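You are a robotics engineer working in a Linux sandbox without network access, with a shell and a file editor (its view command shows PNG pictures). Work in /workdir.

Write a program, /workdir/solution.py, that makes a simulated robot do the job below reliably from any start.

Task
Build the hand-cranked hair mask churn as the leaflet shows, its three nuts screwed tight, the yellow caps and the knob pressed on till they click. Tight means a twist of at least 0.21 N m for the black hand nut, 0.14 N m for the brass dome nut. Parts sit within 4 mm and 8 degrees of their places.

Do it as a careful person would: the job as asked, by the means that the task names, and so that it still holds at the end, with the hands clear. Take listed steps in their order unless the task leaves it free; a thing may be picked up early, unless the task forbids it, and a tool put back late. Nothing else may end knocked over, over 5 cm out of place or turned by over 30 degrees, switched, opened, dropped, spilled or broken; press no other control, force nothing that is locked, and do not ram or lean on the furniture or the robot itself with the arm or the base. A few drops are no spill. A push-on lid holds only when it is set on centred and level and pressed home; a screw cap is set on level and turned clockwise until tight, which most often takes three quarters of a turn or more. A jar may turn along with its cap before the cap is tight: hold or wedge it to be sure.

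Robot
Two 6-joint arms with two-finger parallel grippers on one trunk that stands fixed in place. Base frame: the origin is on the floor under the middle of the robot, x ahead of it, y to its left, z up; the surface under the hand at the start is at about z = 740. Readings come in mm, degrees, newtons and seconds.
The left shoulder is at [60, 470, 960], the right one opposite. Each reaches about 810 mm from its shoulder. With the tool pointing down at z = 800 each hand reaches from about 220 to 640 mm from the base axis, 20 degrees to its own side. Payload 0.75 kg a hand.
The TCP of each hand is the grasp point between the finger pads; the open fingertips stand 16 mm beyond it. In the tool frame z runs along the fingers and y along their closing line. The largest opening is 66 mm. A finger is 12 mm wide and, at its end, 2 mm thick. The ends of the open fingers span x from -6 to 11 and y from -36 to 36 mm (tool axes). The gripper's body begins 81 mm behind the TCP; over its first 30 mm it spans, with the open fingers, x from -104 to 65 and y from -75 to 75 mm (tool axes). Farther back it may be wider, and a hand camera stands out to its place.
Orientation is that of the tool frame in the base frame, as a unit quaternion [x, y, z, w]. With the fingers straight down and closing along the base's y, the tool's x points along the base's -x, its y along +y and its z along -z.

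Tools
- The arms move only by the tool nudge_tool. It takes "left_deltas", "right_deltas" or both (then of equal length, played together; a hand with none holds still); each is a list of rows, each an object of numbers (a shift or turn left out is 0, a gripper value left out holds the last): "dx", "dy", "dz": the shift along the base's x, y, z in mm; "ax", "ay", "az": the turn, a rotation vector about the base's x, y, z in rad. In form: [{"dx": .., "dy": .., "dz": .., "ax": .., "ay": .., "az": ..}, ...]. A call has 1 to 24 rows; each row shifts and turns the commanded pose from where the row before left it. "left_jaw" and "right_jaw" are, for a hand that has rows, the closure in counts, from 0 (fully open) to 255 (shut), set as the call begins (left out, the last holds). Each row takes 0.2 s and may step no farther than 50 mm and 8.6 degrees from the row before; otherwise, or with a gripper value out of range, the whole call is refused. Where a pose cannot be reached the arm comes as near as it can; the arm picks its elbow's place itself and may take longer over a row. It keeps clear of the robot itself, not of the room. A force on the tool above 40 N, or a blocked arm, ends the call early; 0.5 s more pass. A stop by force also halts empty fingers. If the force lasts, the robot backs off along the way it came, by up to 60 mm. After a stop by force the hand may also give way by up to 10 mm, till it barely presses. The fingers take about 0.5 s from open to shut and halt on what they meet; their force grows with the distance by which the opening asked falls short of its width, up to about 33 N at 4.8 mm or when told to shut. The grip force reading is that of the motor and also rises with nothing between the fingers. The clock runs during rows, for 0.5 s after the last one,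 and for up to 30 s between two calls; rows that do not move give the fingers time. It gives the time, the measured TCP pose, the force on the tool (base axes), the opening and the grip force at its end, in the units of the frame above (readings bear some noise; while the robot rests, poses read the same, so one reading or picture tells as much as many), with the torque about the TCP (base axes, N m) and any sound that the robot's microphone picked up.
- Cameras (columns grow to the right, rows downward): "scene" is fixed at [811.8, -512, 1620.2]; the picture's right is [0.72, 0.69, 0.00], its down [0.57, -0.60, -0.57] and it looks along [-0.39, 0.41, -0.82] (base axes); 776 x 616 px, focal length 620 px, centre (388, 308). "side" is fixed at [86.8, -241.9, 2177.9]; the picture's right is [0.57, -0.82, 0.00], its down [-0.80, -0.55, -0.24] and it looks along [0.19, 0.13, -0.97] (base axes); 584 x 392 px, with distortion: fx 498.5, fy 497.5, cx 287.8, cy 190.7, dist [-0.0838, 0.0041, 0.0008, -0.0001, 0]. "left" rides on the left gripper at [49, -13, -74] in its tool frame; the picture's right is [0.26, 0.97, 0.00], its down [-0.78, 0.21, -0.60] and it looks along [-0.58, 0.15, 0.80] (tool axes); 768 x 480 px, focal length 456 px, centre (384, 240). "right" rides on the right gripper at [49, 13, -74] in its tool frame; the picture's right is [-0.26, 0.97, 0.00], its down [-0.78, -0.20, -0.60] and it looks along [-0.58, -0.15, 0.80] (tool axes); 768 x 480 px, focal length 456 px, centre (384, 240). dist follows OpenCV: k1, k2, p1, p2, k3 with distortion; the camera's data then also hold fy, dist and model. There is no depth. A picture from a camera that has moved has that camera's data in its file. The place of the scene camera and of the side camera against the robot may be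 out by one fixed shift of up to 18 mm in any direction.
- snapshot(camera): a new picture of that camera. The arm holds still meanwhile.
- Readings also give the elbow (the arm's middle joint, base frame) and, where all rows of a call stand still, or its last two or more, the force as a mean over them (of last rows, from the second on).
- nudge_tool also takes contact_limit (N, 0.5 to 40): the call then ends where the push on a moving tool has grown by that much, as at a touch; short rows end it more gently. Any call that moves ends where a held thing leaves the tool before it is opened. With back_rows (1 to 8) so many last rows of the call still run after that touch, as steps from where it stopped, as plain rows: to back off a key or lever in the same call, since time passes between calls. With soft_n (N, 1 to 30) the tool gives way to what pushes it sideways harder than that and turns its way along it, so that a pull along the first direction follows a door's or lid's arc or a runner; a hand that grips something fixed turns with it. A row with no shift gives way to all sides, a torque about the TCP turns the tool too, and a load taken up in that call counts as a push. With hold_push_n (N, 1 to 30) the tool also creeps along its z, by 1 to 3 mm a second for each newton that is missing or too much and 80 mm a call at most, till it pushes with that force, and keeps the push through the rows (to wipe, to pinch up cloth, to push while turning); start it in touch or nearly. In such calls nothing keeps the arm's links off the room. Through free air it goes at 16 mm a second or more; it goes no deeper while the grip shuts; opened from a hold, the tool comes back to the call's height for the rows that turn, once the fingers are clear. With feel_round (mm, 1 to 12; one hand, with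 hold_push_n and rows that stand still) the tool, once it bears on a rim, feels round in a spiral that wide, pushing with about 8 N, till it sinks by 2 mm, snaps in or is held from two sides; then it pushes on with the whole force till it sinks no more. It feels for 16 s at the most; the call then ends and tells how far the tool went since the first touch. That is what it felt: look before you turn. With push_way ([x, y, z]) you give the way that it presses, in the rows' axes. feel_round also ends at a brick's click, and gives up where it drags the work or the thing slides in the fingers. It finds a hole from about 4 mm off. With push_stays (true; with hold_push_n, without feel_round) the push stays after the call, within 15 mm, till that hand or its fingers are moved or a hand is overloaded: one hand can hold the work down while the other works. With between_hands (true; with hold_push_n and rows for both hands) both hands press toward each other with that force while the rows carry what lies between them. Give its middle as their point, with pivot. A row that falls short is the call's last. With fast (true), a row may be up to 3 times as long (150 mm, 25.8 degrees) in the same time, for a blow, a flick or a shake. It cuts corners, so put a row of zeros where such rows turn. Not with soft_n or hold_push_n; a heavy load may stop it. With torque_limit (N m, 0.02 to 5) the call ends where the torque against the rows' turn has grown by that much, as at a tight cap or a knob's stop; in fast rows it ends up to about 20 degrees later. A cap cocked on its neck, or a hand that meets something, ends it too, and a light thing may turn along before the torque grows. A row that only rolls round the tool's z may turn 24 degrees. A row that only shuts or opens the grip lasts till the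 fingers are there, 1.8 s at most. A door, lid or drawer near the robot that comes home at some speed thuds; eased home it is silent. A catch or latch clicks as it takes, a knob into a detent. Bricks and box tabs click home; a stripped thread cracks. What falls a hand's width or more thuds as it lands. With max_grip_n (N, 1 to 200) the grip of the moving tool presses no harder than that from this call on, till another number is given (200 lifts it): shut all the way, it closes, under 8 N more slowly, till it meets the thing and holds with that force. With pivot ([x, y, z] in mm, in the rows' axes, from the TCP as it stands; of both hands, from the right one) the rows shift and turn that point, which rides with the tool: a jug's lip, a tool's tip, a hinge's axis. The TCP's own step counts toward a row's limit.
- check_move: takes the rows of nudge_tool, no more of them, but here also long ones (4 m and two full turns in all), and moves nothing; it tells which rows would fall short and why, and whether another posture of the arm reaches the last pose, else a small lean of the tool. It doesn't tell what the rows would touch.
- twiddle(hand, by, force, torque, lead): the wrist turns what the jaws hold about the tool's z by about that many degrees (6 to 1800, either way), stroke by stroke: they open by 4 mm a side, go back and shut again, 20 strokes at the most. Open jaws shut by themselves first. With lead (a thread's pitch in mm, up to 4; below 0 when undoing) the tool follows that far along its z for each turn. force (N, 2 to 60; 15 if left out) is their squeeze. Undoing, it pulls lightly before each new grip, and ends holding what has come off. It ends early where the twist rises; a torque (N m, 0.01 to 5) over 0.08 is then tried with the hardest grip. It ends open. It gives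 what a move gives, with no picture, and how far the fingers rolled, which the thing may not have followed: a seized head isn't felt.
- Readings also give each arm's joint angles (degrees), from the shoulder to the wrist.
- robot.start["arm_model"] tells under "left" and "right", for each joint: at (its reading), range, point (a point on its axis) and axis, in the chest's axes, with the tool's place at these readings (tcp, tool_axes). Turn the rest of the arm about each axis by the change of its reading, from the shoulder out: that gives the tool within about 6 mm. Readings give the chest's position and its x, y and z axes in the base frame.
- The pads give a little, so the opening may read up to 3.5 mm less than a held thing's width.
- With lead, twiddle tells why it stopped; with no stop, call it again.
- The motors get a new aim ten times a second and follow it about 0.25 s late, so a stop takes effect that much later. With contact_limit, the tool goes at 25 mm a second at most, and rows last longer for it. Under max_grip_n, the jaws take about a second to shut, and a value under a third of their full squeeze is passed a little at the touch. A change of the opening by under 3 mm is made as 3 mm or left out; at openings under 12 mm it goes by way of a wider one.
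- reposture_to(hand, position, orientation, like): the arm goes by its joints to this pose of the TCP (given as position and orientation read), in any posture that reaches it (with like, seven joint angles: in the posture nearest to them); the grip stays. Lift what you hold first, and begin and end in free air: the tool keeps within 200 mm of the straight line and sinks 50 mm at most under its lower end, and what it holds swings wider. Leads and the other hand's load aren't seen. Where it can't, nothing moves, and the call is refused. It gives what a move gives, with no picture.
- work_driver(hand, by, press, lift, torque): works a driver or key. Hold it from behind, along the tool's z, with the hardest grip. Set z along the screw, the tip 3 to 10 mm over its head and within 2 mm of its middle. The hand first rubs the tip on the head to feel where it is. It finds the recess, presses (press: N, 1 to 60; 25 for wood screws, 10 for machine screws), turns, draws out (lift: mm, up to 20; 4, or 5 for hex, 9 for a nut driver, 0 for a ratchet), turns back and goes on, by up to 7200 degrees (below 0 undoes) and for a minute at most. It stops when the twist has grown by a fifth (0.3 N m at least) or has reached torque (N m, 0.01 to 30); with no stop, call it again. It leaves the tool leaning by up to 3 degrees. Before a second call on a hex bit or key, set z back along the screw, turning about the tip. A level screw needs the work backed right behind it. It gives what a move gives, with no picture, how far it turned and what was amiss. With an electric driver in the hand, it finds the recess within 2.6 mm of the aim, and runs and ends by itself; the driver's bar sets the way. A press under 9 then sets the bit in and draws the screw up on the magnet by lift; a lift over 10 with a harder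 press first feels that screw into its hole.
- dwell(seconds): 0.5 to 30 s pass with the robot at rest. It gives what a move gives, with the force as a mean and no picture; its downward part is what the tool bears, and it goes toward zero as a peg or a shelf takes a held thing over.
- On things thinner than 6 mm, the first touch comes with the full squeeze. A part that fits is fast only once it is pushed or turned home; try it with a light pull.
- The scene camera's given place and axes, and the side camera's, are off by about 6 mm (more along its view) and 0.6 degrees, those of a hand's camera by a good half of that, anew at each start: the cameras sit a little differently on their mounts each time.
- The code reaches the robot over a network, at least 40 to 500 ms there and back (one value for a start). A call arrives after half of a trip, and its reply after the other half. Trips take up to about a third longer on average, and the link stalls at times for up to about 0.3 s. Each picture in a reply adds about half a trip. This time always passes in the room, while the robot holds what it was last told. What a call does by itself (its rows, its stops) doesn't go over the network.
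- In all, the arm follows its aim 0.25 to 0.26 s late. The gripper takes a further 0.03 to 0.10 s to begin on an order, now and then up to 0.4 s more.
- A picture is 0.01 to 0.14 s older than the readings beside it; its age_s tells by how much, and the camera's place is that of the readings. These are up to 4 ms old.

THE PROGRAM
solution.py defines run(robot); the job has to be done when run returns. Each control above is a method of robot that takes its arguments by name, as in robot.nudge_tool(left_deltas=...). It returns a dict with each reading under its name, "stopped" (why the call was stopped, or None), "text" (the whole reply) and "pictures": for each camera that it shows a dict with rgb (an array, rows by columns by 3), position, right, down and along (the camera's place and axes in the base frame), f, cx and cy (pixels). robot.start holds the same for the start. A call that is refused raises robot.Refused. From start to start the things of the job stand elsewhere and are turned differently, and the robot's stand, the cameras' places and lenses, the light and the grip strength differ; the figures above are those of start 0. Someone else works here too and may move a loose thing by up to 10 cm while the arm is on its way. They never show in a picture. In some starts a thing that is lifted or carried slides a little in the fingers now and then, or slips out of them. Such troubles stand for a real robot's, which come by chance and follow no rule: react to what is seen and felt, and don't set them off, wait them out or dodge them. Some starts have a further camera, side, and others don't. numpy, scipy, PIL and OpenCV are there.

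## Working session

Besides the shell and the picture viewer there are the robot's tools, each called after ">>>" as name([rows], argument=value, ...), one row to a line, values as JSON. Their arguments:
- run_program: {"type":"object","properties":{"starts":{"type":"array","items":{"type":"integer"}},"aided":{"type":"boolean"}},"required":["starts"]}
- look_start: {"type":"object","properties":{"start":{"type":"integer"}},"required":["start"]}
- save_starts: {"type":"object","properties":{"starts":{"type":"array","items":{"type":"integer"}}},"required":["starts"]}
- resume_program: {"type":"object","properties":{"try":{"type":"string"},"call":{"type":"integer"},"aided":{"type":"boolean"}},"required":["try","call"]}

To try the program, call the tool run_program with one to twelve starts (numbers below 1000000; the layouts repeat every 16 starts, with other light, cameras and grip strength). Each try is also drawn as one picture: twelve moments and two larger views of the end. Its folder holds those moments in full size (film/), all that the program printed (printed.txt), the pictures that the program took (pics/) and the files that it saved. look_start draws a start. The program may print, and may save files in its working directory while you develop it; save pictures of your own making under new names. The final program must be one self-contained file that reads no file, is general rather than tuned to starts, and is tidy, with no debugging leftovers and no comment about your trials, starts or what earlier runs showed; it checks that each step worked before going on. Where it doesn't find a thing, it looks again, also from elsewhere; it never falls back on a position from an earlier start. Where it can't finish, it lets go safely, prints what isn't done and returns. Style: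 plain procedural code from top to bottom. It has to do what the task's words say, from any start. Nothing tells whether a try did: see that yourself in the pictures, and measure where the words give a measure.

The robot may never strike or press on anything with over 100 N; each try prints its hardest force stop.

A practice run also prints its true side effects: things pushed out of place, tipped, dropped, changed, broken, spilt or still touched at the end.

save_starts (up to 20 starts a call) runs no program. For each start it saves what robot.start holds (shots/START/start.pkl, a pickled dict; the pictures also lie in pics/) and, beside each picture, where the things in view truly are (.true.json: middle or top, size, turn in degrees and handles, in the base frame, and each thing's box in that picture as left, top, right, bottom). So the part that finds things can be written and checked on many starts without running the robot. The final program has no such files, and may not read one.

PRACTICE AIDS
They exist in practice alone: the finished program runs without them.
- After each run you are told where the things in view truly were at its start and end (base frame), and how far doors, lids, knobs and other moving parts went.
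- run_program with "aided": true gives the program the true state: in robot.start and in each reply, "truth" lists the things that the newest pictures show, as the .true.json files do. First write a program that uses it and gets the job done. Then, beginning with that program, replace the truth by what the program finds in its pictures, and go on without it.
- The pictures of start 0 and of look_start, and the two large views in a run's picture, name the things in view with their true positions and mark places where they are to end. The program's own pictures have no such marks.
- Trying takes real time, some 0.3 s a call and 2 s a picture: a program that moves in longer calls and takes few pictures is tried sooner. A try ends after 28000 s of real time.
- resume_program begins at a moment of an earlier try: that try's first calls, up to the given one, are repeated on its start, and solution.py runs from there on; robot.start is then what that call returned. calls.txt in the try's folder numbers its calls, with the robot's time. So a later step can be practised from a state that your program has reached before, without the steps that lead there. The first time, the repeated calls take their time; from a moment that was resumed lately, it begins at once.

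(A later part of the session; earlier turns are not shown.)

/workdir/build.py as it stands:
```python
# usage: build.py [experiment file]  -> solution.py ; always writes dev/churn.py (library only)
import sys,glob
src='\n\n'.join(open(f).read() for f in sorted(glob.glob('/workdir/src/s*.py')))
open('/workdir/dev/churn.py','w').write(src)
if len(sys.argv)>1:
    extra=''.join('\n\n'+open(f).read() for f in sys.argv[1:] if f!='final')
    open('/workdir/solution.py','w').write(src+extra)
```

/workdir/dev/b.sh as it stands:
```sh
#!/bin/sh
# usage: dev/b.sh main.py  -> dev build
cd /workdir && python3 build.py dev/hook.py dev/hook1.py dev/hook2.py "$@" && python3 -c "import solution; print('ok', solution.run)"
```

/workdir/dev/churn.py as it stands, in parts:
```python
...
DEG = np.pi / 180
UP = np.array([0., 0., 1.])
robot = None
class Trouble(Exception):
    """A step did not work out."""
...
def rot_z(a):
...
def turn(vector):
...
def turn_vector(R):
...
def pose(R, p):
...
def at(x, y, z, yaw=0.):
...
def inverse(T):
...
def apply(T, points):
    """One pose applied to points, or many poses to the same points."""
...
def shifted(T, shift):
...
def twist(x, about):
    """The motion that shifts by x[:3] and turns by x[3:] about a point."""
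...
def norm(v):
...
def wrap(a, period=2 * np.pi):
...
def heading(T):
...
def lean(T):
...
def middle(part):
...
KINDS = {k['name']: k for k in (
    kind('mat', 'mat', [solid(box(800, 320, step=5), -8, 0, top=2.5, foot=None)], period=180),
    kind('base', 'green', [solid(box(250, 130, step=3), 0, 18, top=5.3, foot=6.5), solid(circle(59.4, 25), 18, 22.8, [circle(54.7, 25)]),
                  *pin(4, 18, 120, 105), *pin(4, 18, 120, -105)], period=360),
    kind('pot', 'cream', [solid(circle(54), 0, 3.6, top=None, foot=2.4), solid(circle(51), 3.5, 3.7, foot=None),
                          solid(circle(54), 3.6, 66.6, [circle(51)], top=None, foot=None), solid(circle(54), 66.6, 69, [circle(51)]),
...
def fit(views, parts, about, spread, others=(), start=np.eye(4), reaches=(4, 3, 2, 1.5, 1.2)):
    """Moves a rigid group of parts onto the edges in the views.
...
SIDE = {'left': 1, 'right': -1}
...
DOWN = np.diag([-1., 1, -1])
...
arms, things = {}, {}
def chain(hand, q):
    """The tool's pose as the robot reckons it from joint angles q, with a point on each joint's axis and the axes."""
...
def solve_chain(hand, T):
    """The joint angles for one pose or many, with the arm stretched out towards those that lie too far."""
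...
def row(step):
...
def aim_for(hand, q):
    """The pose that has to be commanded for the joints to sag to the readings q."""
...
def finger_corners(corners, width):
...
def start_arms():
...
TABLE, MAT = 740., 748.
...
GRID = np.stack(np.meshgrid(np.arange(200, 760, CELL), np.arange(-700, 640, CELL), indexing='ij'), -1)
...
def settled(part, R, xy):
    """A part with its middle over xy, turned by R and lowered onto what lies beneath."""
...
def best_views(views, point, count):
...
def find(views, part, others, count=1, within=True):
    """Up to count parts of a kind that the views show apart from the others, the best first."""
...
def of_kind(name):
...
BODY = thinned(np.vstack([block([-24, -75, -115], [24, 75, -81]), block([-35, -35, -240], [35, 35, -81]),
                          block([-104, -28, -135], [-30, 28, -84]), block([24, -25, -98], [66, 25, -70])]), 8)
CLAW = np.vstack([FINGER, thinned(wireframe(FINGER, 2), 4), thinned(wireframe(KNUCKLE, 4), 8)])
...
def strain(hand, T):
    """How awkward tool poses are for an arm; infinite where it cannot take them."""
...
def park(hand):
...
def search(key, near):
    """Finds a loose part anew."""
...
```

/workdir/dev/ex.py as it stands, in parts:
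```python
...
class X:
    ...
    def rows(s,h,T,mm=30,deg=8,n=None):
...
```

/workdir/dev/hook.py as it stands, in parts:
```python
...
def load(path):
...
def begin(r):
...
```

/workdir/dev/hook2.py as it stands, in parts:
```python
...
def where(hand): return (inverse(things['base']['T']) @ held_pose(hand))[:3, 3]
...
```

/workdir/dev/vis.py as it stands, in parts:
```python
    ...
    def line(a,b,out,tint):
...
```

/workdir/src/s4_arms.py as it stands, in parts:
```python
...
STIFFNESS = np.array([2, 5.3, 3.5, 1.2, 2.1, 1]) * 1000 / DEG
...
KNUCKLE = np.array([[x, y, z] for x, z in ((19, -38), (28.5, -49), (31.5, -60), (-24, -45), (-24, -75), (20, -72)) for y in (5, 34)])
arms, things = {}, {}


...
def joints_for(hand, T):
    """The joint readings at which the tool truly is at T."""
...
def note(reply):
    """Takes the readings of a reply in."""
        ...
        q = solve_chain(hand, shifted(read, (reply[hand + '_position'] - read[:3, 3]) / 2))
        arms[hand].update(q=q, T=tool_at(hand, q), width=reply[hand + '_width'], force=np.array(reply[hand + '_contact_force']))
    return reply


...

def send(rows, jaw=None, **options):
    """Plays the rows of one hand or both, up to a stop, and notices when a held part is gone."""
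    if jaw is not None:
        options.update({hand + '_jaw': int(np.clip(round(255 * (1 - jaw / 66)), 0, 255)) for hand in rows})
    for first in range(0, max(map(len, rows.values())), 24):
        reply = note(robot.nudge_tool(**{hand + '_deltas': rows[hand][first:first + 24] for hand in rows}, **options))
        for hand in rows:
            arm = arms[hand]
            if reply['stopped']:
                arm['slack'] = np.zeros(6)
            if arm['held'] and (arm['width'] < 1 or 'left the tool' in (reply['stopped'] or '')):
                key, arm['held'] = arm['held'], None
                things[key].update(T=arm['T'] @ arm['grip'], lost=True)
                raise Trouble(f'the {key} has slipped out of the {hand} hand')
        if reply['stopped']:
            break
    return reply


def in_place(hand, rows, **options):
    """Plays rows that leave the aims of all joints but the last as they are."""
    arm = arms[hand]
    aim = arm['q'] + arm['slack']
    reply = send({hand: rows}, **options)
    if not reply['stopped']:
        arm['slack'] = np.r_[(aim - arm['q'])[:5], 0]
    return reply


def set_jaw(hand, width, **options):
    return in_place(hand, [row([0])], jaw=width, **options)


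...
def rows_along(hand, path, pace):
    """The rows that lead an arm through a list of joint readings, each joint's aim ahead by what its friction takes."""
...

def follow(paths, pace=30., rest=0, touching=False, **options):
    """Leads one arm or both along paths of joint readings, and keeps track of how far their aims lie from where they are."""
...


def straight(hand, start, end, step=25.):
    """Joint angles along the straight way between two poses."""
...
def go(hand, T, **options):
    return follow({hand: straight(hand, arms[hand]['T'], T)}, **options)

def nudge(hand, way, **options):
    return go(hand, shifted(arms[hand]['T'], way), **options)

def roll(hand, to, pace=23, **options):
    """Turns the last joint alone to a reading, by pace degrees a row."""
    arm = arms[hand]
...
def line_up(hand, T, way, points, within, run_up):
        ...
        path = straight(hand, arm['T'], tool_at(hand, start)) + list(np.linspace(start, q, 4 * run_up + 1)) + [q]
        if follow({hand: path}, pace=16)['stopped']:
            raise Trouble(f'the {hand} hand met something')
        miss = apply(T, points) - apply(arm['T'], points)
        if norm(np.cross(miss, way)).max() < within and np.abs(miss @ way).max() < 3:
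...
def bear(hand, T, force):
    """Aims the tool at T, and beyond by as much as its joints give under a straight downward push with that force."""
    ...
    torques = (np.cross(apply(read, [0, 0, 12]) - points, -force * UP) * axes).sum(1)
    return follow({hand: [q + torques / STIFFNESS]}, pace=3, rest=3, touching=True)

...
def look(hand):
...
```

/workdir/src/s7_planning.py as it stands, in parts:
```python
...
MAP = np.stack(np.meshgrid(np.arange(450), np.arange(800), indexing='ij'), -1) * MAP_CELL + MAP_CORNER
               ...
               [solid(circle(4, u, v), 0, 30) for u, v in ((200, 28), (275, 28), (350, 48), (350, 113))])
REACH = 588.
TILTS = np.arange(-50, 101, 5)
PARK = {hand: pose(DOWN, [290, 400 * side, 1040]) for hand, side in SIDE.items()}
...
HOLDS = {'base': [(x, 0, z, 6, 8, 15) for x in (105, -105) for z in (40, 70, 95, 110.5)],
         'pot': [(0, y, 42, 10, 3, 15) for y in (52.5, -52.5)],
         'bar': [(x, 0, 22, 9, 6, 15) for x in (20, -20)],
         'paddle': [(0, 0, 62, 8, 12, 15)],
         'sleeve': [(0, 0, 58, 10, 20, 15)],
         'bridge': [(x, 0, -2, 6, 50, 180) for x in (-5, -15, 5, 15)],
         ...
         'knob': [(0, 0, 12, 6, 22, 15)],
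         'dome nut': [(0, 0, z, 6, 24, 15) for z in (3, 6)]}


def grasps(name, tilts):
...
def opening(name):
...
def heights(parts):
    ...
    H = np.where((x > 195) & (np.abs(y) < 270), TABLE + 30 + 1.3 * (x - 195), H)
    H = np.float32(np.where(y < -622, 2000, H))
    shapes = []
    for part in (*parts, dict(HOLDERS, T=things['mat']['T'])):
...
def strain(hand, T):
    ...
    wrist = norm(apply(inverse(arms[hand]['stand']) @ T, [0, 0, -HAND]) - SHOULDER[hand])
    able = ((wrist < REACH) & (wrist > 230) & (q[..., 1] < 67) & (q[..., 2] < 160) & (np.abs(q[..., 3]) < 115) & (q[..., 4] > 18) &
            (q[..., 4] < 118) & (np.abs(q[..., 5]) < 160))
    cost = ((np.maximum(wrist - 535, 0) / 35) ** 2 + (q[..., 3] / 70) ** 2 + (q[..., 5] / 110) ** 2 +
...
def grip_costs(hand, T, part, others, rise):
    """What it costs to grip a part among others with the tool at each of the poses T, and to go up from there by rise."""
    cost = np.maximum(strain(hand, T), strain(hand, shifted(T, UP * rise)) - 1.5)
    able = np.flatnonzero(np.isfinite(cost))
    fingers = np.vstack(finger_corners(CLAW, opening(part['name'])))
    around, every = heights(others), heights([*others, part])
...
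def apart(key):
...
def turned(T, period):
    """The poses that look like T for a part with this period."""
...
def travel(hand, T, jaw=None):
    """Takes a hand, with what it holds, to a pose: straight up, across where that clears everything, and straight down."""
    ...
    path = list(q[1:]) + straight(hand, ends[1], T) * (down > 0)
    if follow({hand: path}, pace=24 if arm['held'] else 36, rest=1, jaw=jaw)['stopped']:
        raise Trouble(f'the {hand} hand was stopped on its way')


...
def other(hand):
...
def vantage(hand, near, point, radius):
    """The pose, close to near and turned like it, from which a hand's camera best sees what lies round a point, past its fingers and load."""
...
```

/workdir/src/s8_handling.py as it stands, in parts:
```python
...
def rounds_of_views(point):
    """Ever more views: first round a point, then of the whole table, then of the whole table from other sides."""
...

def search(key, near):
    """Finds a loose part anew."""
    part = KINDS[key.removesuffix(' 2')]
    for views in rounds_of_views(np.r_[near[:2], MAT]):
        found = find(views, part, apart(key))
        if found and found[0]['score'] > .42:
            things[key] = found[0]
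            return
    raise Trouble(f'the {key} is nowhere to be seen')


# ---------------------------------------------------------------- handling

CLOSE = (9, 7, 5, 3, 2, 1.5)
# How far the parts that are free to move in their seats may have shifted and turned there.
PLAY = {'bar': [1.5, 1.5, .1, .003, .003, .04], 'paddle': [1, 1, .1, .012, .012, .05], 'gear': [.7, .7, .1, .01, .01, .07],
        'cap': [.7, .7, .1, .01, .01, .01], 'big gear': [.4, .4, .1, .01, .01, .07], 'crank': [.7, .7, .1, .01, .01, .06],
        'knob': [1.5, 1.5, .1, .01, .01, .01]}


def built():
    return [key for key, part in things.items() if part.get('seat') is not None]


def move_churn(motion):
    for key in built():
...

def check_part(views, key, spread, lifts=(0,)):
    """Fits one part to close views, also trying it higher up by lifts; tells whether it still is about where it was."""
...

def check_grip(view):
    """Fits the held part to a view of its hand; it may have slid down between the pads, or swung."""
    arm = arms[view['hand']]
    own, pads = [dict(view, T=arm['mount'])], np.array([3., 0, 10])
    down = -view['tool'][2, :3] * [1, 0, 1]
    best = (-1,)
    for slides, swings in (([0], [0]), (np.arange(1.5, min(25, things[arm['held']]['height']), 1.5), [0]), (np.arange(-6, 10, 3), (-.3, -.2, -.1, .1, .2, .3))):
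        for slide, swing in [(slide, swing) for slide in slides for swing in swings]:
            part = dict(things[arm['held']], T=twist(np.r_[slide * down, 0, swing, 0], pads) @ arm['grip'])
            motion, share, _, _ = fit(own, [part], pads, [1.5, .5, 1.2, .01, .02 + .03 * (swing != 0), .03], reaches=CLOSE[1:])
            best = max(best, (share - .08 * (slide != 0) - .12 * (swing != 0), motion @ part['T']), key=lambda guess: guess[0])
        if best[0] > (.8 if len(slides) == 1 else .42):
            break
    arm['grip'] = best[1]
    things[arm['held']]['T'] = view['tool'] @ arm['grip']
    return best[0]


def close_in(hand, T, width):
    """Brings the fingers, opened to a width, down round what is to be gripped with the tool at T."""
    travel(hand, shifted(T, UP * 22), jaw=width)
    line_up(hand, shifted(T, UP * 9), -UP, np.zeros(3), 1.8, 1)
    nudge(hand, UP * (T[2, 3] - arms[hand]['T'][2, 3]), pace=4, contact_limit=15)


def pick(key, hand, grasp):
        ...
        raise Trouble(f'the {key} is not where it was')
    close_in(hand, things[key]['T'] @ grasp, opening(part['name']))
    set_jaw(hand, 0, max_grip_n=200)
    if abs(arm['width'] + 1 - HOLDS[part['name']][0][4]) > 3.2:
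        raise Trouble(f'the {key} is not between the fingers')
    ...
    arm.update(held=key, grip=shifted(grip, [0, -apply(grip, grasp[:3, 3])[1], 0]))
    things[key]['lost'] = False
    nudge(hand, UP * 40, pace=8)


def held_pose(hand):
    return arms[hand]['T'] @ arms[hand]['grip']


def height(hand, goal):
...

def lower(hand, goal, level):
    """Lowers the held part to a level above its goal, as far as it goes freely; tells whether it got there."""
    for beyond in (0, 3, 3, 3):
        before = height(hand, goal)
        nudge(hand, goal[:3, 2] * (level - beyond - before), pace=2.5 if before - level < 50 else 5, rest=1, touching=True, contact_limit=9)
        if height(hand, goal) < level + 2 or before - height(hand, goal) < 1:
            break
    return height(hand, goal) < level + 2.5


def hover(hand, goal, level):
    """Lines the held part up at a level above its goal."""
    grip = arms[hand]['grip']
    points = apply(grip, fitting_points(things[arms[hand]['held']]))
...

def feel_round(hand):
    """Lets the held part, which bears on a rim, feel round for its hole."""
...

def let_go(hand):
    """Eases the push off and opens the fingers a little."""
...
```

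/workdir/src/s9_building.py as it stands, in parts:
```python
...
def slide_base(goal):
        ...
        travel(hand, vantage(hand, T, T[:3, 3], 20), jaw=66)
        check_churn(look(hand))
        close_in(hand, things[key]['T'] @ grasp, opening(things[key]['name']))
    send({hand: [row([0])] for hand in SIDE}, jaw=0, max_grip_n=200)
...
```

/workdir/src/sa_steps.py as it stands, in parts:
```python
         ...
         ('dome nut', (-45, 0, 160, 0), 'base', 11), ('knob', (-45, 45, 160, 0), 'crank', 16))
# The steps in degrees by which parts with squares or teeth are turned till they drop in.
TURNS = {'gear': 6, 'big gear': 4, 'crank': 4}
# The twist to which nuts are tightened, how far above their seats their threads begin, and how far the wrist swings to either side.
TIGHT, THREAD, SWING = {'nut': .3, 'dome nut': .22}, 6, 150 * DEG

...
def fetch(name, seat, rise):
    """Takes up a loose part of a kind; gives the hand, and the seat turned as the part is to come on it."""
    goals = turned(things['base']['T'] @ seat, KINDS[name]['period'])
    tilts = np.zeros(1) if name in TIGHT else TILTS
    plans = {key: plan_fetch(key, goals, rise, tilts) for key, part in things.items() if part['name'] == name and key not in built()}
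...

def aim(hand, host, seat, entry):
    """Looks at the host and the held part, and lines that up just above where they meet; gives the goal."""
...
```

```bash
cd /workdir; cat > dev/x27.py <<'EOF'
def run(r):
    begin(r); start_arms(); rng = np.random.default_rng(0); out = []
    for h in SIDE: park(h)
    while len(out) < 150:
        h = 'right' if len(out) % 3 else 'left'
        y = rng.uniform(-80, 560) * SIDE[h]; z = rng.uniform(765, 800) if rng.random() < .7 else rng.uniform(800, 1000)
        R = turn(np.r_[rng.normal(0, .35, 2), 0]) @ rot_z(rng.uniform(-np.pi, np.pi)) @ DOWN
        A, B = pose(R, [400, y, z]), pose(R, [180, y, z])
        if not np.isfinite(strain(h, A)) or not np.isfinite(strain(h, pose(R, [280, y, z]))): continue
        T = aim_for(h, arms[h]['q'] + arms[h]['slack']); rows = []
        qa, qb = solve_chain(h, T), solve_chain(h, shifted(A, UP * 60))
        for W in [chain(h, qa + (qb - qa) * t)[0] for t in np.linspace(.125, 1, 8)] + [A, B]:
            rows.append(row(np.r_[W[:3, 3] - T[:3, 3], turn_vector(W[:3, :3] @ T[:3, :3].T)])); T = W
        try: rep = r.check_move(**{h + '_deltas': rows})
        except r.Refused as e: print('refused', e); out.append(None); continue
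        out.append(dict(h=h, A=A, B=B, text=rep['text']))
        if len(out) < 4: print(rep['text'][:500])
    _pickle.dump(out, open('probe.pkl', 'wb'))
EOF
dev/b.sh dev/x27.py
```

```text
ok <function run at 0x7f8f71611b20>
```

>>> run_program(starts=[5])

```text
start 5: the program ran to its end; ended at 19 s after 153 calls; force stops 0; side effects: none; picture: runs/032_start5/film.png
truly, at the start (base frame, mm): churn base middle [493.0, 10.0, 808.0], turned -90.0 degrees; enamel pot middle [550.0, 232.0, 783.0], turned -90.0 degrees; pivot bar middle [577.0, 434.0, 765.0], turned -58.0 degrees; wire paddle middle [417.0, 180.0, 800.0], turned 151.0 degrees; black sleeve middle [408.0, 360.0, 789.0], turned -90.0 degrees; brass bush middle [288.0, 216.0, 751.0], turned 172.0 degrees; small gear middle [512.0, -416.0, 746.0], turned 15.0 degrees; wire paddle middle [475.0, 369.0, 800.0], turned 96.0 degrees; black sleeve middle [343.0, 360.0, 789.0], turned -90.0 degrees; brass bush middle [306.0, 283.0, 755.0], turned -168.0 degrees; small gear middle [605.0, -369.0, 754.0], turned -176.0 degrees; green bridge middle [353.0, 10.0, 791.0], turned -90.0 degrees; steel collar middle [493.0, -244.0, 752.0], turned -144.0 degrees; big gear middle [558.0, -195.0, 770.0], turned -90.0 degrees; crank arm middle [451.0, -182.0, 761.0], turned -163.0 degrees; yellow shaft cap middle [357.0, -373.0, 755.0], turned 115.0 degrees
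truly, at the end (base frame, mm): churn base middle [493.0, 10.0, 808.0], turned -90.0 degrees; enamel pot middle [550.0, 232.0, 783.0], turned -90.0 degrees; pivot bar middle [577.0, 434.0, 765.0], turned -58.0 degrees; wire paddle middle [417.0, 180.0, 800.0], turned 151.0 degrees; black sleeve middle [408.0, 360.0, 789.0], turned -90.0 degrees; brass bush middle [288.0, 216.0, 751.0], turned 172.0 degrees; small gear middle [512.0, -416.0, 746.0], turned 15.0 degrees; wire paddle middle [475.0, 369.0, 800.0], turned 96.0 degrees; black sleeve middle [343.0, 360.0, 789.0], turned -90.0 degrees; brass bush middle [306.0, 283.0, 755.0], turned -168.0 degrees; small gear middle [605.0, -369.0, 754.0], turned -176.0 degrees; green bridge middle [353.0, 10.0, 791.0], turned -90.0 degrees; steel collar middle [493.0, -244.0, 752.0], turned -144.0 degrees; big gear middle [558.0, -195.0, 770.0], turned -90.0 degrees; crank arm middle [451.0, -182.0, 761.0], turned -163.0 degrees; yellow shaft cap middle [357.0, -373.0, 755.0], turned 115.0 degrees
left hand would fall short: row 10 (row 10: the arm would meet the robot's body; short by 84.0 mm and 0.0 degrees; no clear posture reaches the last pose from here)
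right hand would fall short: row 10 (row 10: the arm would meet the robot's body; short by 69.0 mm and 0.0 degrees; no clear posture reaches the last pose from here)
right hand would fall short: row 10 (row 10: the arm would meet the robot's body; short by 60.0 mm and 0.0 degrees; no clear posture reaches the last pose from here)
```

```bash
cd /workdir/dev; cat > t_tmp.py <<'EOF'
import pickle, re, numpy as np
from churn import *
from scipy.optimize import minimize
np.set_printoptions(precision=1, suppress=True, linewidth=200)
out=pickle.load(open('/workdir/runs/032_start5/probe.pkl','rb'))
D=[]
import collections
print(collections.Counter(re.sub(r'[\d.]+','N',o['text'])[:110] for o in out if o))
for o in out:
    if not o: continue
    m=re.search(r"row 10: the arm would meet the robot's body; short by ([\d.]+)",o['text'])
    if m and 'row 9' not in o['text']:
        T=shifted(o['B'],[float(m[1]),0,0]); q=solve_chain(o['h'],T); _,p,_=chain(o['h'],q)
        D.append((o['h'],T,p))
print(len(D))
rows=[]
for h,T,p in D:
    W=apply(T,BODY); i=W[:,0].argmin()
    wrist=p[3]
    rows.append([T[0,3],T[1,3],T[2,3],W[i,0],W[i,2],*BODY[i],wrist[0],wrist[2]])
rows=np.array(rows); rows=rows[np.argsort(rows[:,3])]
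print(rows[::3])
EOF
python3 t_tmp.py
```

```text
Counter({"right hand would fall short: row N (row N: the arm would meet the robot's body; short by N mm and N degrees; n": 79, "left hand would fall short: row N (row N: the arm would meet the robot's body; short by N mm and N degrees; no": 36, 'every row is in reach': 35})
115
[[ 203.    89.4  854.1   59.5 1042.6   35.    35.  -240.   121.  1028.2]
 [ 215.  -156.2  793.   101.   922.6 -104.    28.  -135.   205.1  991.9]
 [ 209.  -337.4  773.7  107.8  863.4 -104.    28.   -84.   221.4  972.9]
 [ 212.    -7.2  830.3  112.6  922.5 -104.    28.   -84.   226.9 1014.4]
 [ 194.   -30.8  824.7  121.2  920.5   66.   -25.   -98.   182.7 1013.7]
 [ 272.   -85.2  792.   126.2  988.9  -35.   -35.  -240.   187.9  973.2]
 [ 226.  -213.9  790.2  132.5  867.2 -104.    28.   -84.   241.4  981.7]
 [ 202.   471.2  869.5  138.8  960.  -104.   -28.   -84.   257.7 1056.8]
 [ 249.  -296.6  790.4  139.8  903.2 -104.    28.  -135.   216.8  986.7]
 [ 204.   504.3  835.8  143.   907.3   66.   -25.   -70.   229.1 1021.8]
 [ 271.   -11.2  778.8  145.6  981.    35.    35.  -240.   205.4  959.2]
 [ 206.  -453.7  848.6  147.   926.8   66.   -25.   -70.   233.5 1046.3]
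 [ 235.  -403.1  789.   150.1  879.6 -104.   -28.   -84.   258.7  986.8]
 [ 225.  -558.1  771.   153.6  868.1   66.   -25.   -98.   223.2  969.9]
 [ 194.   478.7  895.4  155.3  997.4  -24.    75.   -81.   275.8 1070.4]
 [ 245.   320.   786.5  156.9  879.    24.    75.  -115.   224.6  971. ]
 [ 273.   -24.   788.8  159.9 1006.2  -35.    35.  -240.   209.9  977.1]
 [ 215.  -153.5  788.   161.   858.3   66.   -25.   -70.   255.6  965.7]
 [ 242.  -247.8  770.7  161.8  861.    66.    25.   -98.   221.7  969.4]
 [ 237.  -140.4  798.8  162.9  872.4  -24.   -75.   -81.   242.2  989.9]
 [ 235.    32.3  777.7  165.   860.1  -24.   -75.   -81.   255.5  961.7]
 [ 242.  -447.8  798.2  165.9  879.9   24.   -75.   -81.   247.8  996.2]
 [ 226.   185.9  792.4  166.5  887.1   24.    75.   -81.   258.9  988. ]
 [ 238.   -24.6  775.7  167.2  862.9   24.    75.   -81.   256.6  973.5]
 [ 255.   -62.4  765.4  167.6  873.2   24.    75.  -115.   231.3  962.2]
 [ 234.   -90.1  790.2  168.1  876.1   24.    75.   -81.   263.2  978.7]
 [ 230.   546.1  776.2  169.3  869.9  -24.   -75.   -81.   270.5  969.1]
 [ 238.  -178.9  768.2  170.2  853.8   24.    75.   -81.   260.8  963.7]
 [ 222.   419.9  798.9  171.7  895.4  -24.   -75.   -81.   282.5  976.9]
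 [ 267.  -206.7  769.4  172.7  853.9   24.    75.  -115.   238.7  933.2]
 [ 261.  -349.9  766.6  174.2  873.7   24.    75.  -115.   242.5  952.4]
 [ 215.  -156.2  800.4  175.1  885.2   66.    25.   -70.   279.8  988.4]
 [ 226.  -526.4  794.2  175.5  872.7   24.    75.   -81.   282.1  963.6]
 [ 334.  -191.3  775.   178.   843.9 -104.   -28.  -135.   242.1  951.6]
 [ 213.  -504.   839.4  183.6  939.    24.   -75.   -81.   305.  1013.2]
 [ 213.  -438.2  775.1  186.   862.2   66.    25.   -70.   302.   952.4]
 [ 211.   210.6  765.2  187.1  883.4 -104.    28.   -84.   316.5  934.6]
 [ 208.  -300.4  829.5  192.9  927.6   66.    25.   -70.   326.2  989.1]
 [ 205.  -431.5  792.9  206.6  885.4   66.   -25.   -70.   349.1  921.6]]
```

```bash
cd /workdir/dev; cat >> t_tmp.py <<'EOF'
print('----')
Ts=np.array([T for h,T,p in D])
for d in (0,40,60,80,100,120,150,200):
    W=apply(Ts,[0,0,-d]); low=Ts[:,2,3]<802
    print(d, np.percentile(W[low,0],[0,10,50,90,100]), np.percentile(W[~low,0],[0,10,50,90,100]))
# combos
for pts in ([[0,0,-100],[-60,0,-110]],[[0,0,-100],[-40,0,-110]],[[0,0,-80],[-60,0,-110],[0,0,-160]],[[0,0,-90],[-50,0,-110],[0,0,-200]],[[20,0,-90],[-50,0,-110],[0,0,-150]]):
    W=apply(Ts,np.array(pts,float))[...,0].min(1); print(pts,np.percentile(W[low],[0,10,50,90,100]))
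W=apply(Ts,[0,0,-100])
for i in np.argsort(-W[:,0])[:8]: print(D[i][0],Ts[i,:3,3],W[i],'xaxis',Ts[i,:3,0].round(2)*100,'z',Ts[i,:3,2].round(2)*100, 'elbow', D[i][2][2])
EOF
python3 t_tmp.py | sed -n '/^----/,$p'
```

```text
----
0 [188. 211. 230. 267. 334.] [188.  194.  205.  222.9 319. ]
40 [203.3 219.3 237.2 257.8 315.6] [186.6 192.2 212.3 236.5 290.4]
60 [206.7 221.  241.9 253.  306.4] [178.4 190.9 217.5 243.2 276.2]
80 [208.6 224.5 244.4 255.4 297.2] [170.2 189.6 217.8 254.8 261.9]
100 [209.2 224.5 244.9 263.8 288. ] [162.  187.6 219.5 257.9 267.2]
120 [205.5 222.  245.8 273.4 291.5] [153.7 184.9 222.9 266.7 279. ]
150 [199.9 219.6 246.4 282.3 313.2] [141.4 182.3 224.9 280.1 296.8]
200 [185.4 211.3 252.7 304.6 349.2] [120.9 176.5 231.3 302.4 326.3]
[[0, 0, -100], [-60, 0, -110]] [150.3 190.8 233.4 253.8 277.1]
[[0, 0, -100], [-40, 0, -110]] [169.3 203.1 237.8 254.  277.1]
[[0, 0, -80], [-60, 0, -110], [0, 0, -160]] [150.3 190.8 229.9 248.4 262.7]
[[0, 0, -90], [-50, 0, -110], [0, 0, -200]] [159.8 192.6 232.9 251.  269.9]
[[20, 0, -90], [-50, 0, -110], [0, 0, -150]] [159.8 192.6 229.3 246.1 261.1]
right [ 334.  -191.3  775. ] [ 288.  -182.6  863.4] xaxis [89. 12. 45.] z [ 46.  -9. -88.] elbow [ 156.9 -312.5 1203.6]
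right [ 315.  -308.7  782.4] [ 287.7 -262.   866.5] xaxis [ 91. -16.  38.] z [ 27. -47. -84.] elbow [ 168.2 -332.5 1210.8]
right [ 272.  -391.2  772.2] [ 278.4 -465.2  839.2] xaxis [78. 46. 43.] z [ -6.  74. -67.] elbow [ 238.7 -524.9 1202.1]
right [ 205.  -431.5  792.9] [ 277.1 -405.9  857.3] xaxis [-65.  57.  50.] z [-72. -26. -64.] elbow [ 241.5 -413.8 1199.6]
right [215.  -47.8 799.5] [274.4 -75.1 875.2] xaxis [ 39. -73. -57.] z [-59.  27. -76.] elbow [ 201.6 -279.8 1153.2]
right [ 269.  -388.5  781.3] [ 272.2 -447.8  861.7] xaxis [75. 55. 37.] z [ -3.  59. -80.] elbow [ 198.4 -493.8 1231.7]
right [ 212.  -542.9  776.8] [ 270.9 -506.3  848.9] xaxis [ 52. -86.   1.] z [-59. -37. -72.] elbow [ 240.2 -469.9 1207.1]
right [ 211.  -298.8  775.6] [ 268.5 -316.7  855.4] xaxis [-66. -67.  33.] z [-58.  18. -80.] elbow [ 217.7 -389.6 1209.4]
```

```bash
cd /workdir/dev; cat >> t_tmp.py <<'EOF'
print('=====')
from scipy.optimize import least_squares
def gap(x,Ts):
    x0,z1,z0=x[:3]; S=x[3:].reshape(-1,4)
    W=apply(Ts,S[:,:3]); dx=W[...,0]-x0; dz=np.maximum(np.maximum(W[...,2]-z1,z0-W[...,2]),0)
    return (np.hypot(np.maximum(dx,0),dz)+np.minimum(dx,0)*(dz==0)-S[:,3]).min(1)
best=None
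rng=np.random.default_rng(0)
for k in range(30):
    x=np.r_[150,840,780, 0,50,-95,30, 0,-50,-95,30, -70,0,-110,30, 40,0,-85,25, 0,0,-10,20]+rng.normal(0,8,23)
    r=least_squares(lambda x:gap(x,Ts),x,loss='soft_l1',f_scale=2)
    if best is None or r.cost<best.cost: best=r
print(best.x[:3]); print(best.x[3:].reshape(-1,4)); print(np.percentile(gap(best.x,Ts),[0,5,25,50,75,95,100]))
# my own points against a box
P=np.vstack([BODY,*finger_corners(CLAW[::3],66)])
for x0,z1 in ((130,830),(140,840),(150,840),(150,850),(160,850),(170,860),(180,870)):
    W=apply(Ts,P); g=np.hypot(np.maximum(W[...,0]-x0,0),np.maximum(W[...,2]-z1,0)).min(1); print(x0,z1,np.percentile(g,[0,5,25,50,75,95,100]))
for x0 in (180,190,200,210,220):
    W=apply(Ts,P); g=np.where(W[...,0]<x0,W[...,2],2000).min(1); print(x0,np.percentile(g,[0,5,25,50,75,95,98,100]))
EOF
python3 t_tmp.py | sed -n '/^=====/,$p'
```

```text
=====
[143.7 833.7 794.7]
[[   0.4   38.4  -54.6   66.4]
 [   0.5  -36.2  -56.2   67.1]
 [-144.1  -13.7 -110.2   13.1]
 [   1.9   18.2 -118.3   94.1]
 [   5.8    7.2   33.8   55.6]]
[-18.6  -8.4  -2.1   0.2   1.6   4.3  13.2]
130 830 [ 0.  28.3 40.  43.2 48.4 53.7 76.3]
140 840 [ 0.  14.9 27.4 31.7 36.6 42.1 63. ]
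150 840 [ 0.  10.2 19.4 22.9 27.5 32.3 59.8]
150 850 [ 0.   3.5 14.9 20.5 25.3 32.  50.2]
160 850 [ 0.   0.2  7.  11.4 15.8 22.1 48.4]
170 860 [ 0.   0.   0.   0.3  5.1 12.  38.4]
180 870 [ 0.   0.   0.   0.   0.   2.  28.4]
180 [ 743.5  798.5  822.8  831.7  841.6 1238.  2000.  2000. ]
190 [743.5 772.9 795.2 809.7 823.6 856.1 894.4 898.4]
200 [743.5 763.6 776.9 793.9 806.1 845.1 894.4 898.4]
210 [743.5 757.4 770.5 782.7 799.  845.1 894.4 898.4]
220 [743.5 755.6 767.6 779.1 794.  843.5 881.3 898. ]
```

```bash
cd /workdir; cp -r src /workdir/dev/src_031; python3 - <<'EOF'
import re
def sub(path, old, new, count=1):
    s=open(path).read()
    assert old in s, (path, old[:60])
    open(path,'w').write(s.replace(old,new,count))
def cut(path, start, end, new):
    s=open(path).read()
    i=s.index(start); j=s.index(end,i) if end else len(s)
    open(path,'w').write(s[:i]+new+s[j:])
p='src/s4_arms.py'
sub(p,"arms, things = {}, {}\n","arms, things, sounds = {}, {}, []\n")
sub(p,"""force=np.array(reply[hand + '_contact_force']))
    return reply""","""force=np.array(reply[hand + '_contact_force']))
    sounds.extend(line for line in reply['text'].splitlines() if line.startswith('heard'))
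    return reply""")
cut(p,"def send(","def set_jaw(",'''def send(rows, jaw=None, **options):
    """Plays the rows of one hand or both and tells whether they were played to their end; notices when a held part is gone."""
    if jaw is not None:
        options.update({hand + '_jaw': int(np.clip(round(255 * (1 - jaw / 66)), 0, 255)) for hand in rows})
    for first in range(0, max(map(len, rows.values())), 24):
        reply = note(robot.nudge_tool(**{hand + '_deltas': rows[hand][first:first + 24] for hand in rows}, **options))
        for hand in rows:
            arm = arms[hand]
            if arm['held'] and (arm['width'] < 1 or 'left the tool' in (reply['stopped'] or '')):
                key = arm['held']
                arm.update(held=None, slack=np.zeros(6))
                things[key].update(T=held_pose(hand), lost=True)
                raise Trouble(f'the {key} has slipped out of the {hand} hand')
        if reply['stopped'] or 'out of reach' in reply['text']:
            return False
    return True


def held_pose(hand):
    return arms[hand]['T'] @ arms[hand]['grip']


def in_place(hand, rows, **options):
    """Plays rows that leave the aims of all joints but the last as they are."""
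    arm = arms[hand]
    aim = arm['q'] + arm['slack']
    through = send({hand: rows}, **options)
    arm['slack'] = np.r_[(aim - arm['q'])[:5], 0]
    return through


''')
cut(p,"def follow(","def straight(",'''def follow(paths, pace=30., rest=0, touching=False, may_stop=False, **options):
    """Leads one arm or both along paths of joint readings, and keeps track of how far their aims lie from where they are."""
    plans = {hand: rows_along(hand, path, pace) for hand, path in paths.items()}
    length = max(len(rows) for rows, _ in plans.values()) + rest
    through = send({hand: rows + [row([0])] * (length - len(rows)) for hand, (rows, _) in plans.items()}, **options)
    for hand, (_, lead) in plans.items():
        arms[hand]['slack'] = through * (lead + touching * (paths[hand][-1] - arms[hand]['q']))
    if not through and not may_stop:
        raise Trouble(f'the {" or ".join(paths)} hand was stopped on its way')


''')
sub(p,"    return follow({hand: straight(hand, arms[hand]['T'], T)}, **options)","    follow({hand: straight(hand, arms[hand]['T'], T)}, **options)")
sub(p,"    return go(hand, shifted(arms[hand]['T'], way), **options)","    go(hand, shifted(arms[hand]['T'], way), **options)")
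sub(p,'"""Turns the last joint alone to a reading, by pace degrees a row."""','"""Turns the last joint alone to a reading, by pace degrees a row; tells whether it got there."""')
sub(p,"""        if follow({hand: path}, pace=16)['stopped']:
            raise Trouble(f'the {hand} hand met something')
""","""        follow({hand: path}, pace=16)
""")
sub(p,"    return follow({hand: [q + torques / STIFFNESS]}, pace=3, rest=3, touching=True)","    follow({hand: [q + torques / STIFFNESS]}, pace=5, rest=3, touching=True, may_stop=True)")
sub(p,"    return in_place(hand, [row([0])], jaw=width, **options)","    in_place(hand, [row([0])], jaw=width, **options)")

p='src/s7_planning.py'
sub(p,"REACH = 588.\n","""# The front edge (x, z) of the shelf that carries the arms, and the balls round the hand (centre, radius) that have to clear it.
SHELF, GUARDS = (144, 834), np.array([[0, 38, -55, 81], [0, -38, -55, 81], [-144, 0, -110, 35], [0, 0, -118, 108]])
REACH = 588.
""")
sub(p,"    H = np.float32(np.where(y < -622, 2000, H))\n","    H = np.float32(np.where(y < -622, 2000, np.where(MAP[..., 0] < SHELF[0] + 30, SHELF[1] + 30, H)))\n")
sub(p,"""    able = ((wrist < REACH) & (wrist > 230) & (q[..., 1] < 67) & (q[..., 2] < 160) & (np.abs(q[..., 3]) < 115) & (q[..., 4] > 18) &
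            (q[..., 4] < 118) & (np.abs(q[..., 5]) < 160))""","""    clear = (norm(np.maximum(apply(T, GUARDS[:, :3])[..., ::2] - SHELF, 0)) > GUARDS[:, 3]).all(-1)
    able = (clear & (wrist < REACH) & (wrist > 230) & (q[..., 1] < 67) & (q[..., 2] < 160) & (np.abs(q[..., 3]) < 115) &
            (q[..., 4] > 18) & (q[..., 4] < 118) & (np.abs(q[..., 5]) < 160))""")
sub(p,"""    able = np.flatnonzero(np.isfinite(cost))
    fingers =""","""    for failed in failed_grips:
        cost += 3 * (norm(T[:, :3, 3] - failed[:3, 3]) < 25) * ((T[:, :3, :3] * failed[:3, :3]).sum((1, 2)) > 2.7)
    able = np.flatnonzero(np.isfinite(cost))
    fingers =""")
sub(p,"""         'dome nut': [(0, 0, z, 6, 24, 15) for z in (3, 6)]}
""","""         'dome nut': [(0, 0, z, 6, 24, 15) for z in (3, 6)]}
failed_grips = []
""")
sub(p,"""    if follow({hand: path}, pace=24 if arm['held'] else 36, rest=1, jaw=jaw)['stopped']:
        raise Trouble(f'the {hand} hand was stopped on its way')
""","""    follow({hand: path}, pace=24 if arm['held'] else 36, rest=1, jaw=None if arm['held'] else jaw)
""")

p='src/s8_handling.py'
cut(p,"def check_grip(","def close_in(",'''def check_grip(view):
    """Fits the held part to a view of its hand; it may have slid down between the pads, swung or spun."""
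    arm = arms[view['hand']]
    part, own, pads = things[arm['held']], [dict(view, T=arm['mount'])], np.array([3., 0, 10])
    down, axis = -view['tool'][2, :3] * [1, 0, 1], arm['grip'][:3, 2]
    swings, spins = (-.3, -.15, 0, .15, .3), (-.4, -.2, 0, .2, .4) if part['period'] else (0,)
    tries = ((0, .8, [(0, 0, 0)]), (.08, .5, [(slide, 0, 0) for slide in np.arange(1.5, min(25, part['height']), 1.5)]),
             (.14, .42, [(slide, swing, spin) for slide in (-4, 0, 4, 8) for swing in swings for spin in spins]))
    best = -1, arm['grip']
    for doubt, enough, slips in tries:
        for slide, swing, spin in slips:
            grip = twist(np.r_[slide * down, spin * axis + [0, swing, 0]], pads) @ arm['grip']
            motion, share, _, _ = fit(own, [dict(part, T=grip)], pads, [1.5, .5, 1.2, .01, .02 + .2 * doubt, .03 + .2 * doubt], reaches=CLOSE[1:])
            best = max(best, (share - doubt, motion @ grip), key=lambda guess: guess[0])
        if best[0] > enough:
            break
    motion, share, _, _ = fit(own, [dict(part, T=best[1])], pads, [1, .5, 1, .01, .015, .02], reaches=CLOSE[2:])
    if share > .4:
        arm['grip'] = motion @ best[1]
    part['T'] = view['tool'] @ arm['grip']
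    return share > .4


''')
sub(p,"pace=4, contact_limit=15)","pace=4)")
sub(p,"""    close_in(hand, things[key]['T'] @ grasp, opening(part['name']))
    set_jaw(hand, 0, max_grip_n=200)
""","""    failed_grips.append(things[key]['T'] @ grasp)
    close_in(hand, things[key]['T'] @ grasp, opening(part['name']))
    set_jaw(hand, 0, max_grip_n=200)
""")
sub(p,"""    things[key]['lost'] = False
    nudge(hand, UP * 40, pace=8)


def held_pose(hand):
    return arms[hand]['T'] @ arms[hand]['grip']
""","""    things[key]['lost'] = False
    failed_grips.pop()
    nudge(hand, UP * 40, pace=8)
""")
cut(p,"def lower(","def hover(",'''def lower(hand, goal, level):
    """Lowers the held part to a level above its goal, step by step while it follows; tells whether it got there."""
    start = arms[hand]['T']
    top = aimed = height(hand, goal)
    while (before := height(hand, goal)) > level + 1.5 and aside(hand, goal) < 6:
        aimed = min(aimed - 2.5, max(level, before - 10))
        go(hand, shifted(start, goal[:3, 2] * (aimed - top)), pace=3.5, rest=1, touching=True)
        if height(hand, goal) > max(aimed + 5, before - 1.5):
            break
    return height(hand, goal) < level + 2.5 and aside(hand, goal) < 6


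''')
cut(p,"def feel_round(","def let_go(","")
sub(p,"""def search(key, near):
    \"\"\"Finds a loose part anew.\"\"\"
    part = KINDS[key.removesuffix(' 2')]
    for views in rounds_of_views(np.r_[near[:2], MAT]):
        found = find(views, part, apart(key))
        if found and found[0]['score'] > .42:
            things[key] = found[0]
            return
    raise Trouble(f'the {key} is nowhere to be seen')
""","""def search(key, near):
    \"\"\"Finds a loose part anew.\"\"\"
    part = KINDS[key.removesuffix(' 2')]
    for views in rounds_of_views(np.r_[near[:2], MAT]):
        found = find(views, part, apart(key))
        if found and found[0]['score'] > .42:
            things[key] = found[0]
            return
    raise Trouble(f'the {key} is nowhere to be seen')


def search_churn():
    \"\"\"Finds the base anew, with all that is built on it.\"\"\"
    T, loose = things['base']['T'], [part for key, part in things.items() if key not in built()]
    for views in rounds_of_views(T[:3, 3]):
        for guess in find(views, KINDS['base'], loose, within=norm(GRID - T[:2, 3]) < 150):
            start = at(*guess['T'][:2, 3], MAT, heading(T) + wrap(heading(guess['T']) - heading(T), np.pi)) @ inverse(T)
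            motion, share, _, _ = fit(best_views(views, middle(guess), 4), [things[key] for key in built()], T[:3, 3],
                                      [5, 5, .5, .002, .002, .05], loose, start, (12, *CLOSE))
            if share > .4:
                move_churn(motion)
                things['base']['lost'] = False
                return
    raise Trouble('the churn is nowhere to be seen')
""")
EOF
cat > /tmp/new_tail.py <<'EOF'
def aim(hand, host, seat, entry):
    """Looks at the host and the held part, and lines that up just above where they meet; gives the goal."""
    arm, goal = arms[hand], goal_on(host, seat)
    blind = arm['held'] == 'bridge'
    if not blind:
        travel(hand, vantage(hand, goal @ at(0, 0, entry + 20) @ inverse(arm['grip']), apply(goal, [0, 0, entry]), 15))
        view = look(hand)
        check_grip(view)
        need_churn(view)
        if things[host]['name'] in PLAY:
            check_part([view], host, PLAY[things[host]['name']])
    travel(hand, goal_on(host, seat) @ at(0, 0, entry + 24) @ inverse(arm['grip']))
    for _ in range(5):
        hover(hand, goal_on(host, seat), entry + 8)
        view = look(hand)
        if not check_grip(view):
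            raise Trouble(f'it is unclear how the {arm["held"]} lies in the fingers')
        if blind:
            watch(hand)
        else:
            check_churn(view, again=True)
        goal = goal_on(host, seat)
        if aside(hand, goal) < .9 and height(hand, goal) > entry + 2:
            break
    return goal


def shift_to(hand, goal, within):
    """Moves the held part, with what it draws along, close to a goal."""
    for _ in range(5):
        if aside(hand, goal) > within:
            go(hand, goal @ inverse(arms[hand]['grip']), rest=1)


def mesh(hand, goal, place):
    """Lowers a part with a square or teeth, turning it to and fro till it drops in, and then turns it as its place is turned."""
    arm = arms[hand]
    level, step = TURNS[things[arm['held']]['name']]
    lower(hand, goal, level + 3)
    for count in (1, -1, 2, -2, 3, -3, 0):
        if lower(hand, goal, level - 6):
            break
        nudge(hand, UP * 4)
        go(hand, goal @ at(0, 0, level - 1, count * step * DEG) @ inverse(arm['grip']), touching=True)
    if not lower(hand, goal, level - 6) or not lower(hand, goal, .5):
        return False
    turn_to(hand, place)
    return True


def turn_to(hand, place):
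    """Turns the held part about its axis, with the gears that it drives, as its place is turned."""
    askew = wrap(heading(place) - heading(held_pose(hand)))
    if abs(askew) > 3 * DEG:
        go(hand, held_pose(hand) @ at(0, 0, 0, askew) @ inverse(arms[hand]['grip']), touching=True)


def press(hand):
    """Presses the held part home; tells whether it clicked."""
    T = arms[hand]['T']
    sounds.clear()
    for force in (24, 33, 42, 54):
        bear(hand, T, force)
        if any('snap' in sound or 'click' in sound for sound in sounds):
            go(hand, T, touching=True)
            return True
    return False


def settle(hand, goal, seat, entry):
    """Brings the held part from above its goal into its seat, a nut onto its thread; tells whether it got there."""
    name, place = things[arms[hand]['held']]['name'], things['base']['T'] @ seat
    end = THREAD if name in TIGHT else .5
    if not lower(hand, goal, max(entry - 6, end)):
        return False
    if name in TURNS:
        return mesh(hand, goal, place)
    if name == 'bush':
        lower(hand, goal, 9.5)
        goal = place
        shift_to(hand, goal @ at(0, 0, 9.5), 1)
    if not lower(hand, goal, end):
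        return False
    if name in ('cap', 'knob') and not press(hand):
        return False
    if name in ('bar', 'paddle', 'knob'):
        shift_to(hand, place @ at(0, 0, 1.5 * (name != 'knob')), 1.1)
    if name in TIGHT:
        bear(hand, arms[hand]['T'], 3)
        roll(hand, SWING, torque_limit=.15)
    return True


def over_nut(hand, key):
    """The upright pose in which a hand, with its wrist swung back, grips a nut."""
    T = pose(DOWN, things[key]['T'][:3, 3] + 20 * UP)
    return T @ at(0, 0, 0, -SWING - joints_for(hand, T)[5])


def tighten(hand, key):
    """Turns a nut that sits on its thread, stroke by stroke, till it is tight."""
    arm, name = arms[hand], things[key]['name']
    width, snug = HOLDS[name][0][4] + 9, False
    for _ in range(16):
        if norm(arm['T'][:3, 3] - over_nut(hand, key)[:3, 3]) > 10:
            travel(hand, shifted(over_nut(hand, key), UP * 22), jaw=width)
        roll(hand, -SWING)
        view = look(hand)
        need_churn(view)
        if not check_part([view], key, [1, 1, 1.5, .005, .005, .15], (0, -2.5, 2.5)):
            things[key].update(lost=True, thread=None)
            raise Trouble(f'the {key} is not on its thread')
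        miss = (over_nut(hand, key) - arm['T'])[:3, 3]
        if norm(miss[:2]) > 2.2 or abs(miss[2]) > 3 or lean(arm['T']) < 178 * DEG:
            close_in(hand, over_nut(hand, key), width)
        if not snug:
            set_jaw(hand, 0, max_grip_n=12)
            snug = not roll(hand, SWING - 20 * DEG, pace=16, torque_limit=.12)
        if snug:
            set_jaw(hand, 0, max_grip_n=200)
            if arm['width'] > width - 13 and not roll(hand, min(SWING, arm['q'][5] + 45 * DEG), pace=1, torque_limit=TIGHT[name]):
                set_jaw(hand, width)
                return
            snug = arm['q'][5] > SWING - 2 * DEG
        set_jaw(hand, width)
    raise Trouble(f'the {key} does not get tight')


def verify(hand, key, seat):
    """Looks, from several sides if need be, whether a part that was let go sits in its seat, and enters it as built."""
    near = arms[hand]['T']
    for spin in (0, -35, 35):
        things[key].update(T=things['base']['T'] @ seat @ at(0, 0, 0, heading(off_seat(key, seat))), seat=None)
        part = things[key]
        travel(hand, vantage(hand, twist(np.r_[0, 0, 0, UP * spin * DEG], middle(part)) @ near, middle(part), min(part['size'], 40)), jaw=66)
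        view = look(hand)
        part['seat'] = seat
        check_churn(view)
        found = check_part([view], key, [2, 2, 1.5, .015, .015, .06], (0, 3, 6)) and things[key]['share'] > .45
        off = off_seat(key, seat)
        if found and off[2, 3] < 3 and norm(off[:2, 3]) < 4 and lean(off) < 6 * DEG:
            snap(key)
            if part['name'] in PLAY:
                check_part([view], key, PLAY[part['name']])
            return
    things[key].update(lost=not found, seat=None)
    raise Trouble(f'the {key} does not sit in its place')


def put_on(name, seat, host, entry):
    """Fetches a part and leaves it in its seat; gives the hand, the part's key and the seat turned as the part is."""
    hand, seat = fetch(name, seat, entry + 25)
    key = arms[hand]['held']
    for x, y in ((0, 0), (0, 0), (1.2, 0), (-1.2, 0), (0, 1.2), (0, -1.2)):
        goal = aim(hand, host, seat @ at(x, y, 0), entry) @ at(-x, -y, 0)
        if settle(hand, goal, seat, entry):
            let_go(hand)
            return hand, key, seat
        nudge(hand, UP * (entry + 15 - height(hand, goal)), pace=8)
    raise Trouble(f'the {key} does not go into its place')


def install(name, place, host_name, entry):
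    """Does one step of the leaflet; a nut that is on its thread already is only tightened."""
    seat = at(*place[:3], place[3] * DEG)
    host = nearest_built(host_name, seat)
    started = [part['thread'] for key, part in things.items() if part.get('thread') and key not in built()]
    if not started and name in ('pot', *TIGHT):
        bring_within_reach([AXLE_TOP] + STUD_TOPS * (name != 'dome nut'))
    hand, key, seat = started[0] if started else put_on(name, seat, host, entry)
    if name in TIGHT:
        things[key]['thread'] = hand, key, seat
    park(other(hand))
    if name in TIGHT:
        tighten(hand, key)
    verify(hand, key, seat)
    if name == 'bush':
        snap(host)


def plan_halt(hand):
    """A free place on the table where a hand can stand what it holds."""
    arm = arms[hand]
    part = things[arm['held']]
    goals = np.vstack([turned(settled(part, np.eye(3), free_spot(part, np.array([x, y * SIDE[hand]])))['T'], 0)
                       for x, y in ((320, 200), (450, 250), (350, 350))])
    return goals[grip_costs(hand, goals @ inverse(arm['grip']), dict(part, T=goals[0]), apart(arm['held']), 30).argmin()]


def free_hands():
    """Stands what is held on the table, and takes both hands clear."""
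    for hand, arm in arms.items():
        if arm['held']:
            set_down(hand, plan_halt(hand))
        elif arm['width'] < 60:
            set_jaw(hand, min(arm['width'] + 14, 66))
        park(hand)


def recover():
    """Frees both hands, and finds anew what is not known to be where it was."""
    if things['base'].get('lost'):
        search_churn()
    free_hands()
    for key in [key for key, part in things.items() if part.get('lost')]:
        search(key, middle(things[key]))
EOF
python3 - <<'EOF'
p='/workdir/src/sa_steps.py'
s=open(p).read()
s=s[:s.index('def aim(')]+open('/tmp/new_tail.py').read()
s=s.replace("""# The steps in degrees by which parts with squares or teeth are turned till they drop in.
TURNS = {'gear': 6, 'big gear': 4, 'crank': 4}""","""# How far above their seats squares or teeth meet, and the steps in degrees by which the part is turned there till it drops in.
TURNS = {'gear': (13, 6), 'big gear': (12, 4), 'crank': (10, 4)}""")
s=s.replace("{'nut': .3, 'dome nut': .22}, 6, 150 * DEG","{'nut': .3, 'dome nut': .22}, 7, 150 * DEG")
s=s.replace("""    goals = turned(things['base']['T'] @ seat, KINDS[name]['period'])
""","""    if all(part.get('seat') is not None for part in of_kind(name)):
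        search(name + ' 2' * len(of_kind(name)), things['base']['T'][:3, 3])
    goals = turned(things['base']['T'] @ seat, KINDS[name]['period'])
""")
open(p,'w').write(s)
p='/workdir/src/s8_handling.py'
s=open(p).read()
s=s.replace('''def check_part(''','''def need_churn(view):
    if not check_churn(view):
        things['base']['lost'] = True
        raise Trouble('the churn is not where it was')


def check_part(''',1)
open(p,'w').write(s)
p='/workdir/src/s9_building.py'
s=open(p).read()
s=s.replace("        check_churn(look(hand))\n        close_in","        need_churn(look(hand))\n        close_in")
open(p,'w').write(s)
EOF
grep -n "stopped\|feel_round\|enter(" src/*.py; grep -n "heard" runs/031_start5/log.txt | head -2 | cut -c1-200
```

```text
src/s4_arms.py:79:            if arm['held'] and (arm['width'] < 1 or 'left the tool' in (reply['stopped'] or '')):
src/s4_arms.py:84:        if reply['stopped'] or 'out of reach' in reply['text']:
src/s4_arms.py:145:        raise Trouble(f'the {" or ".join(paths)} hand was stopped on its way')
733:570   nudge_tool {'right_deltas': 20} t=1159 r p=[455.8 -23.2 891.9] F=[-1.2 -1.4 26.1] w=16.7 g=32.8  heard: snap
738:573   nudge_tool {'right_deltas': 2} t=1167 r p=[455.1 -23.2 943. ] F=[ 1.2  0.1 -4.3] w=16.7 g=33.5  heard: pop
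```

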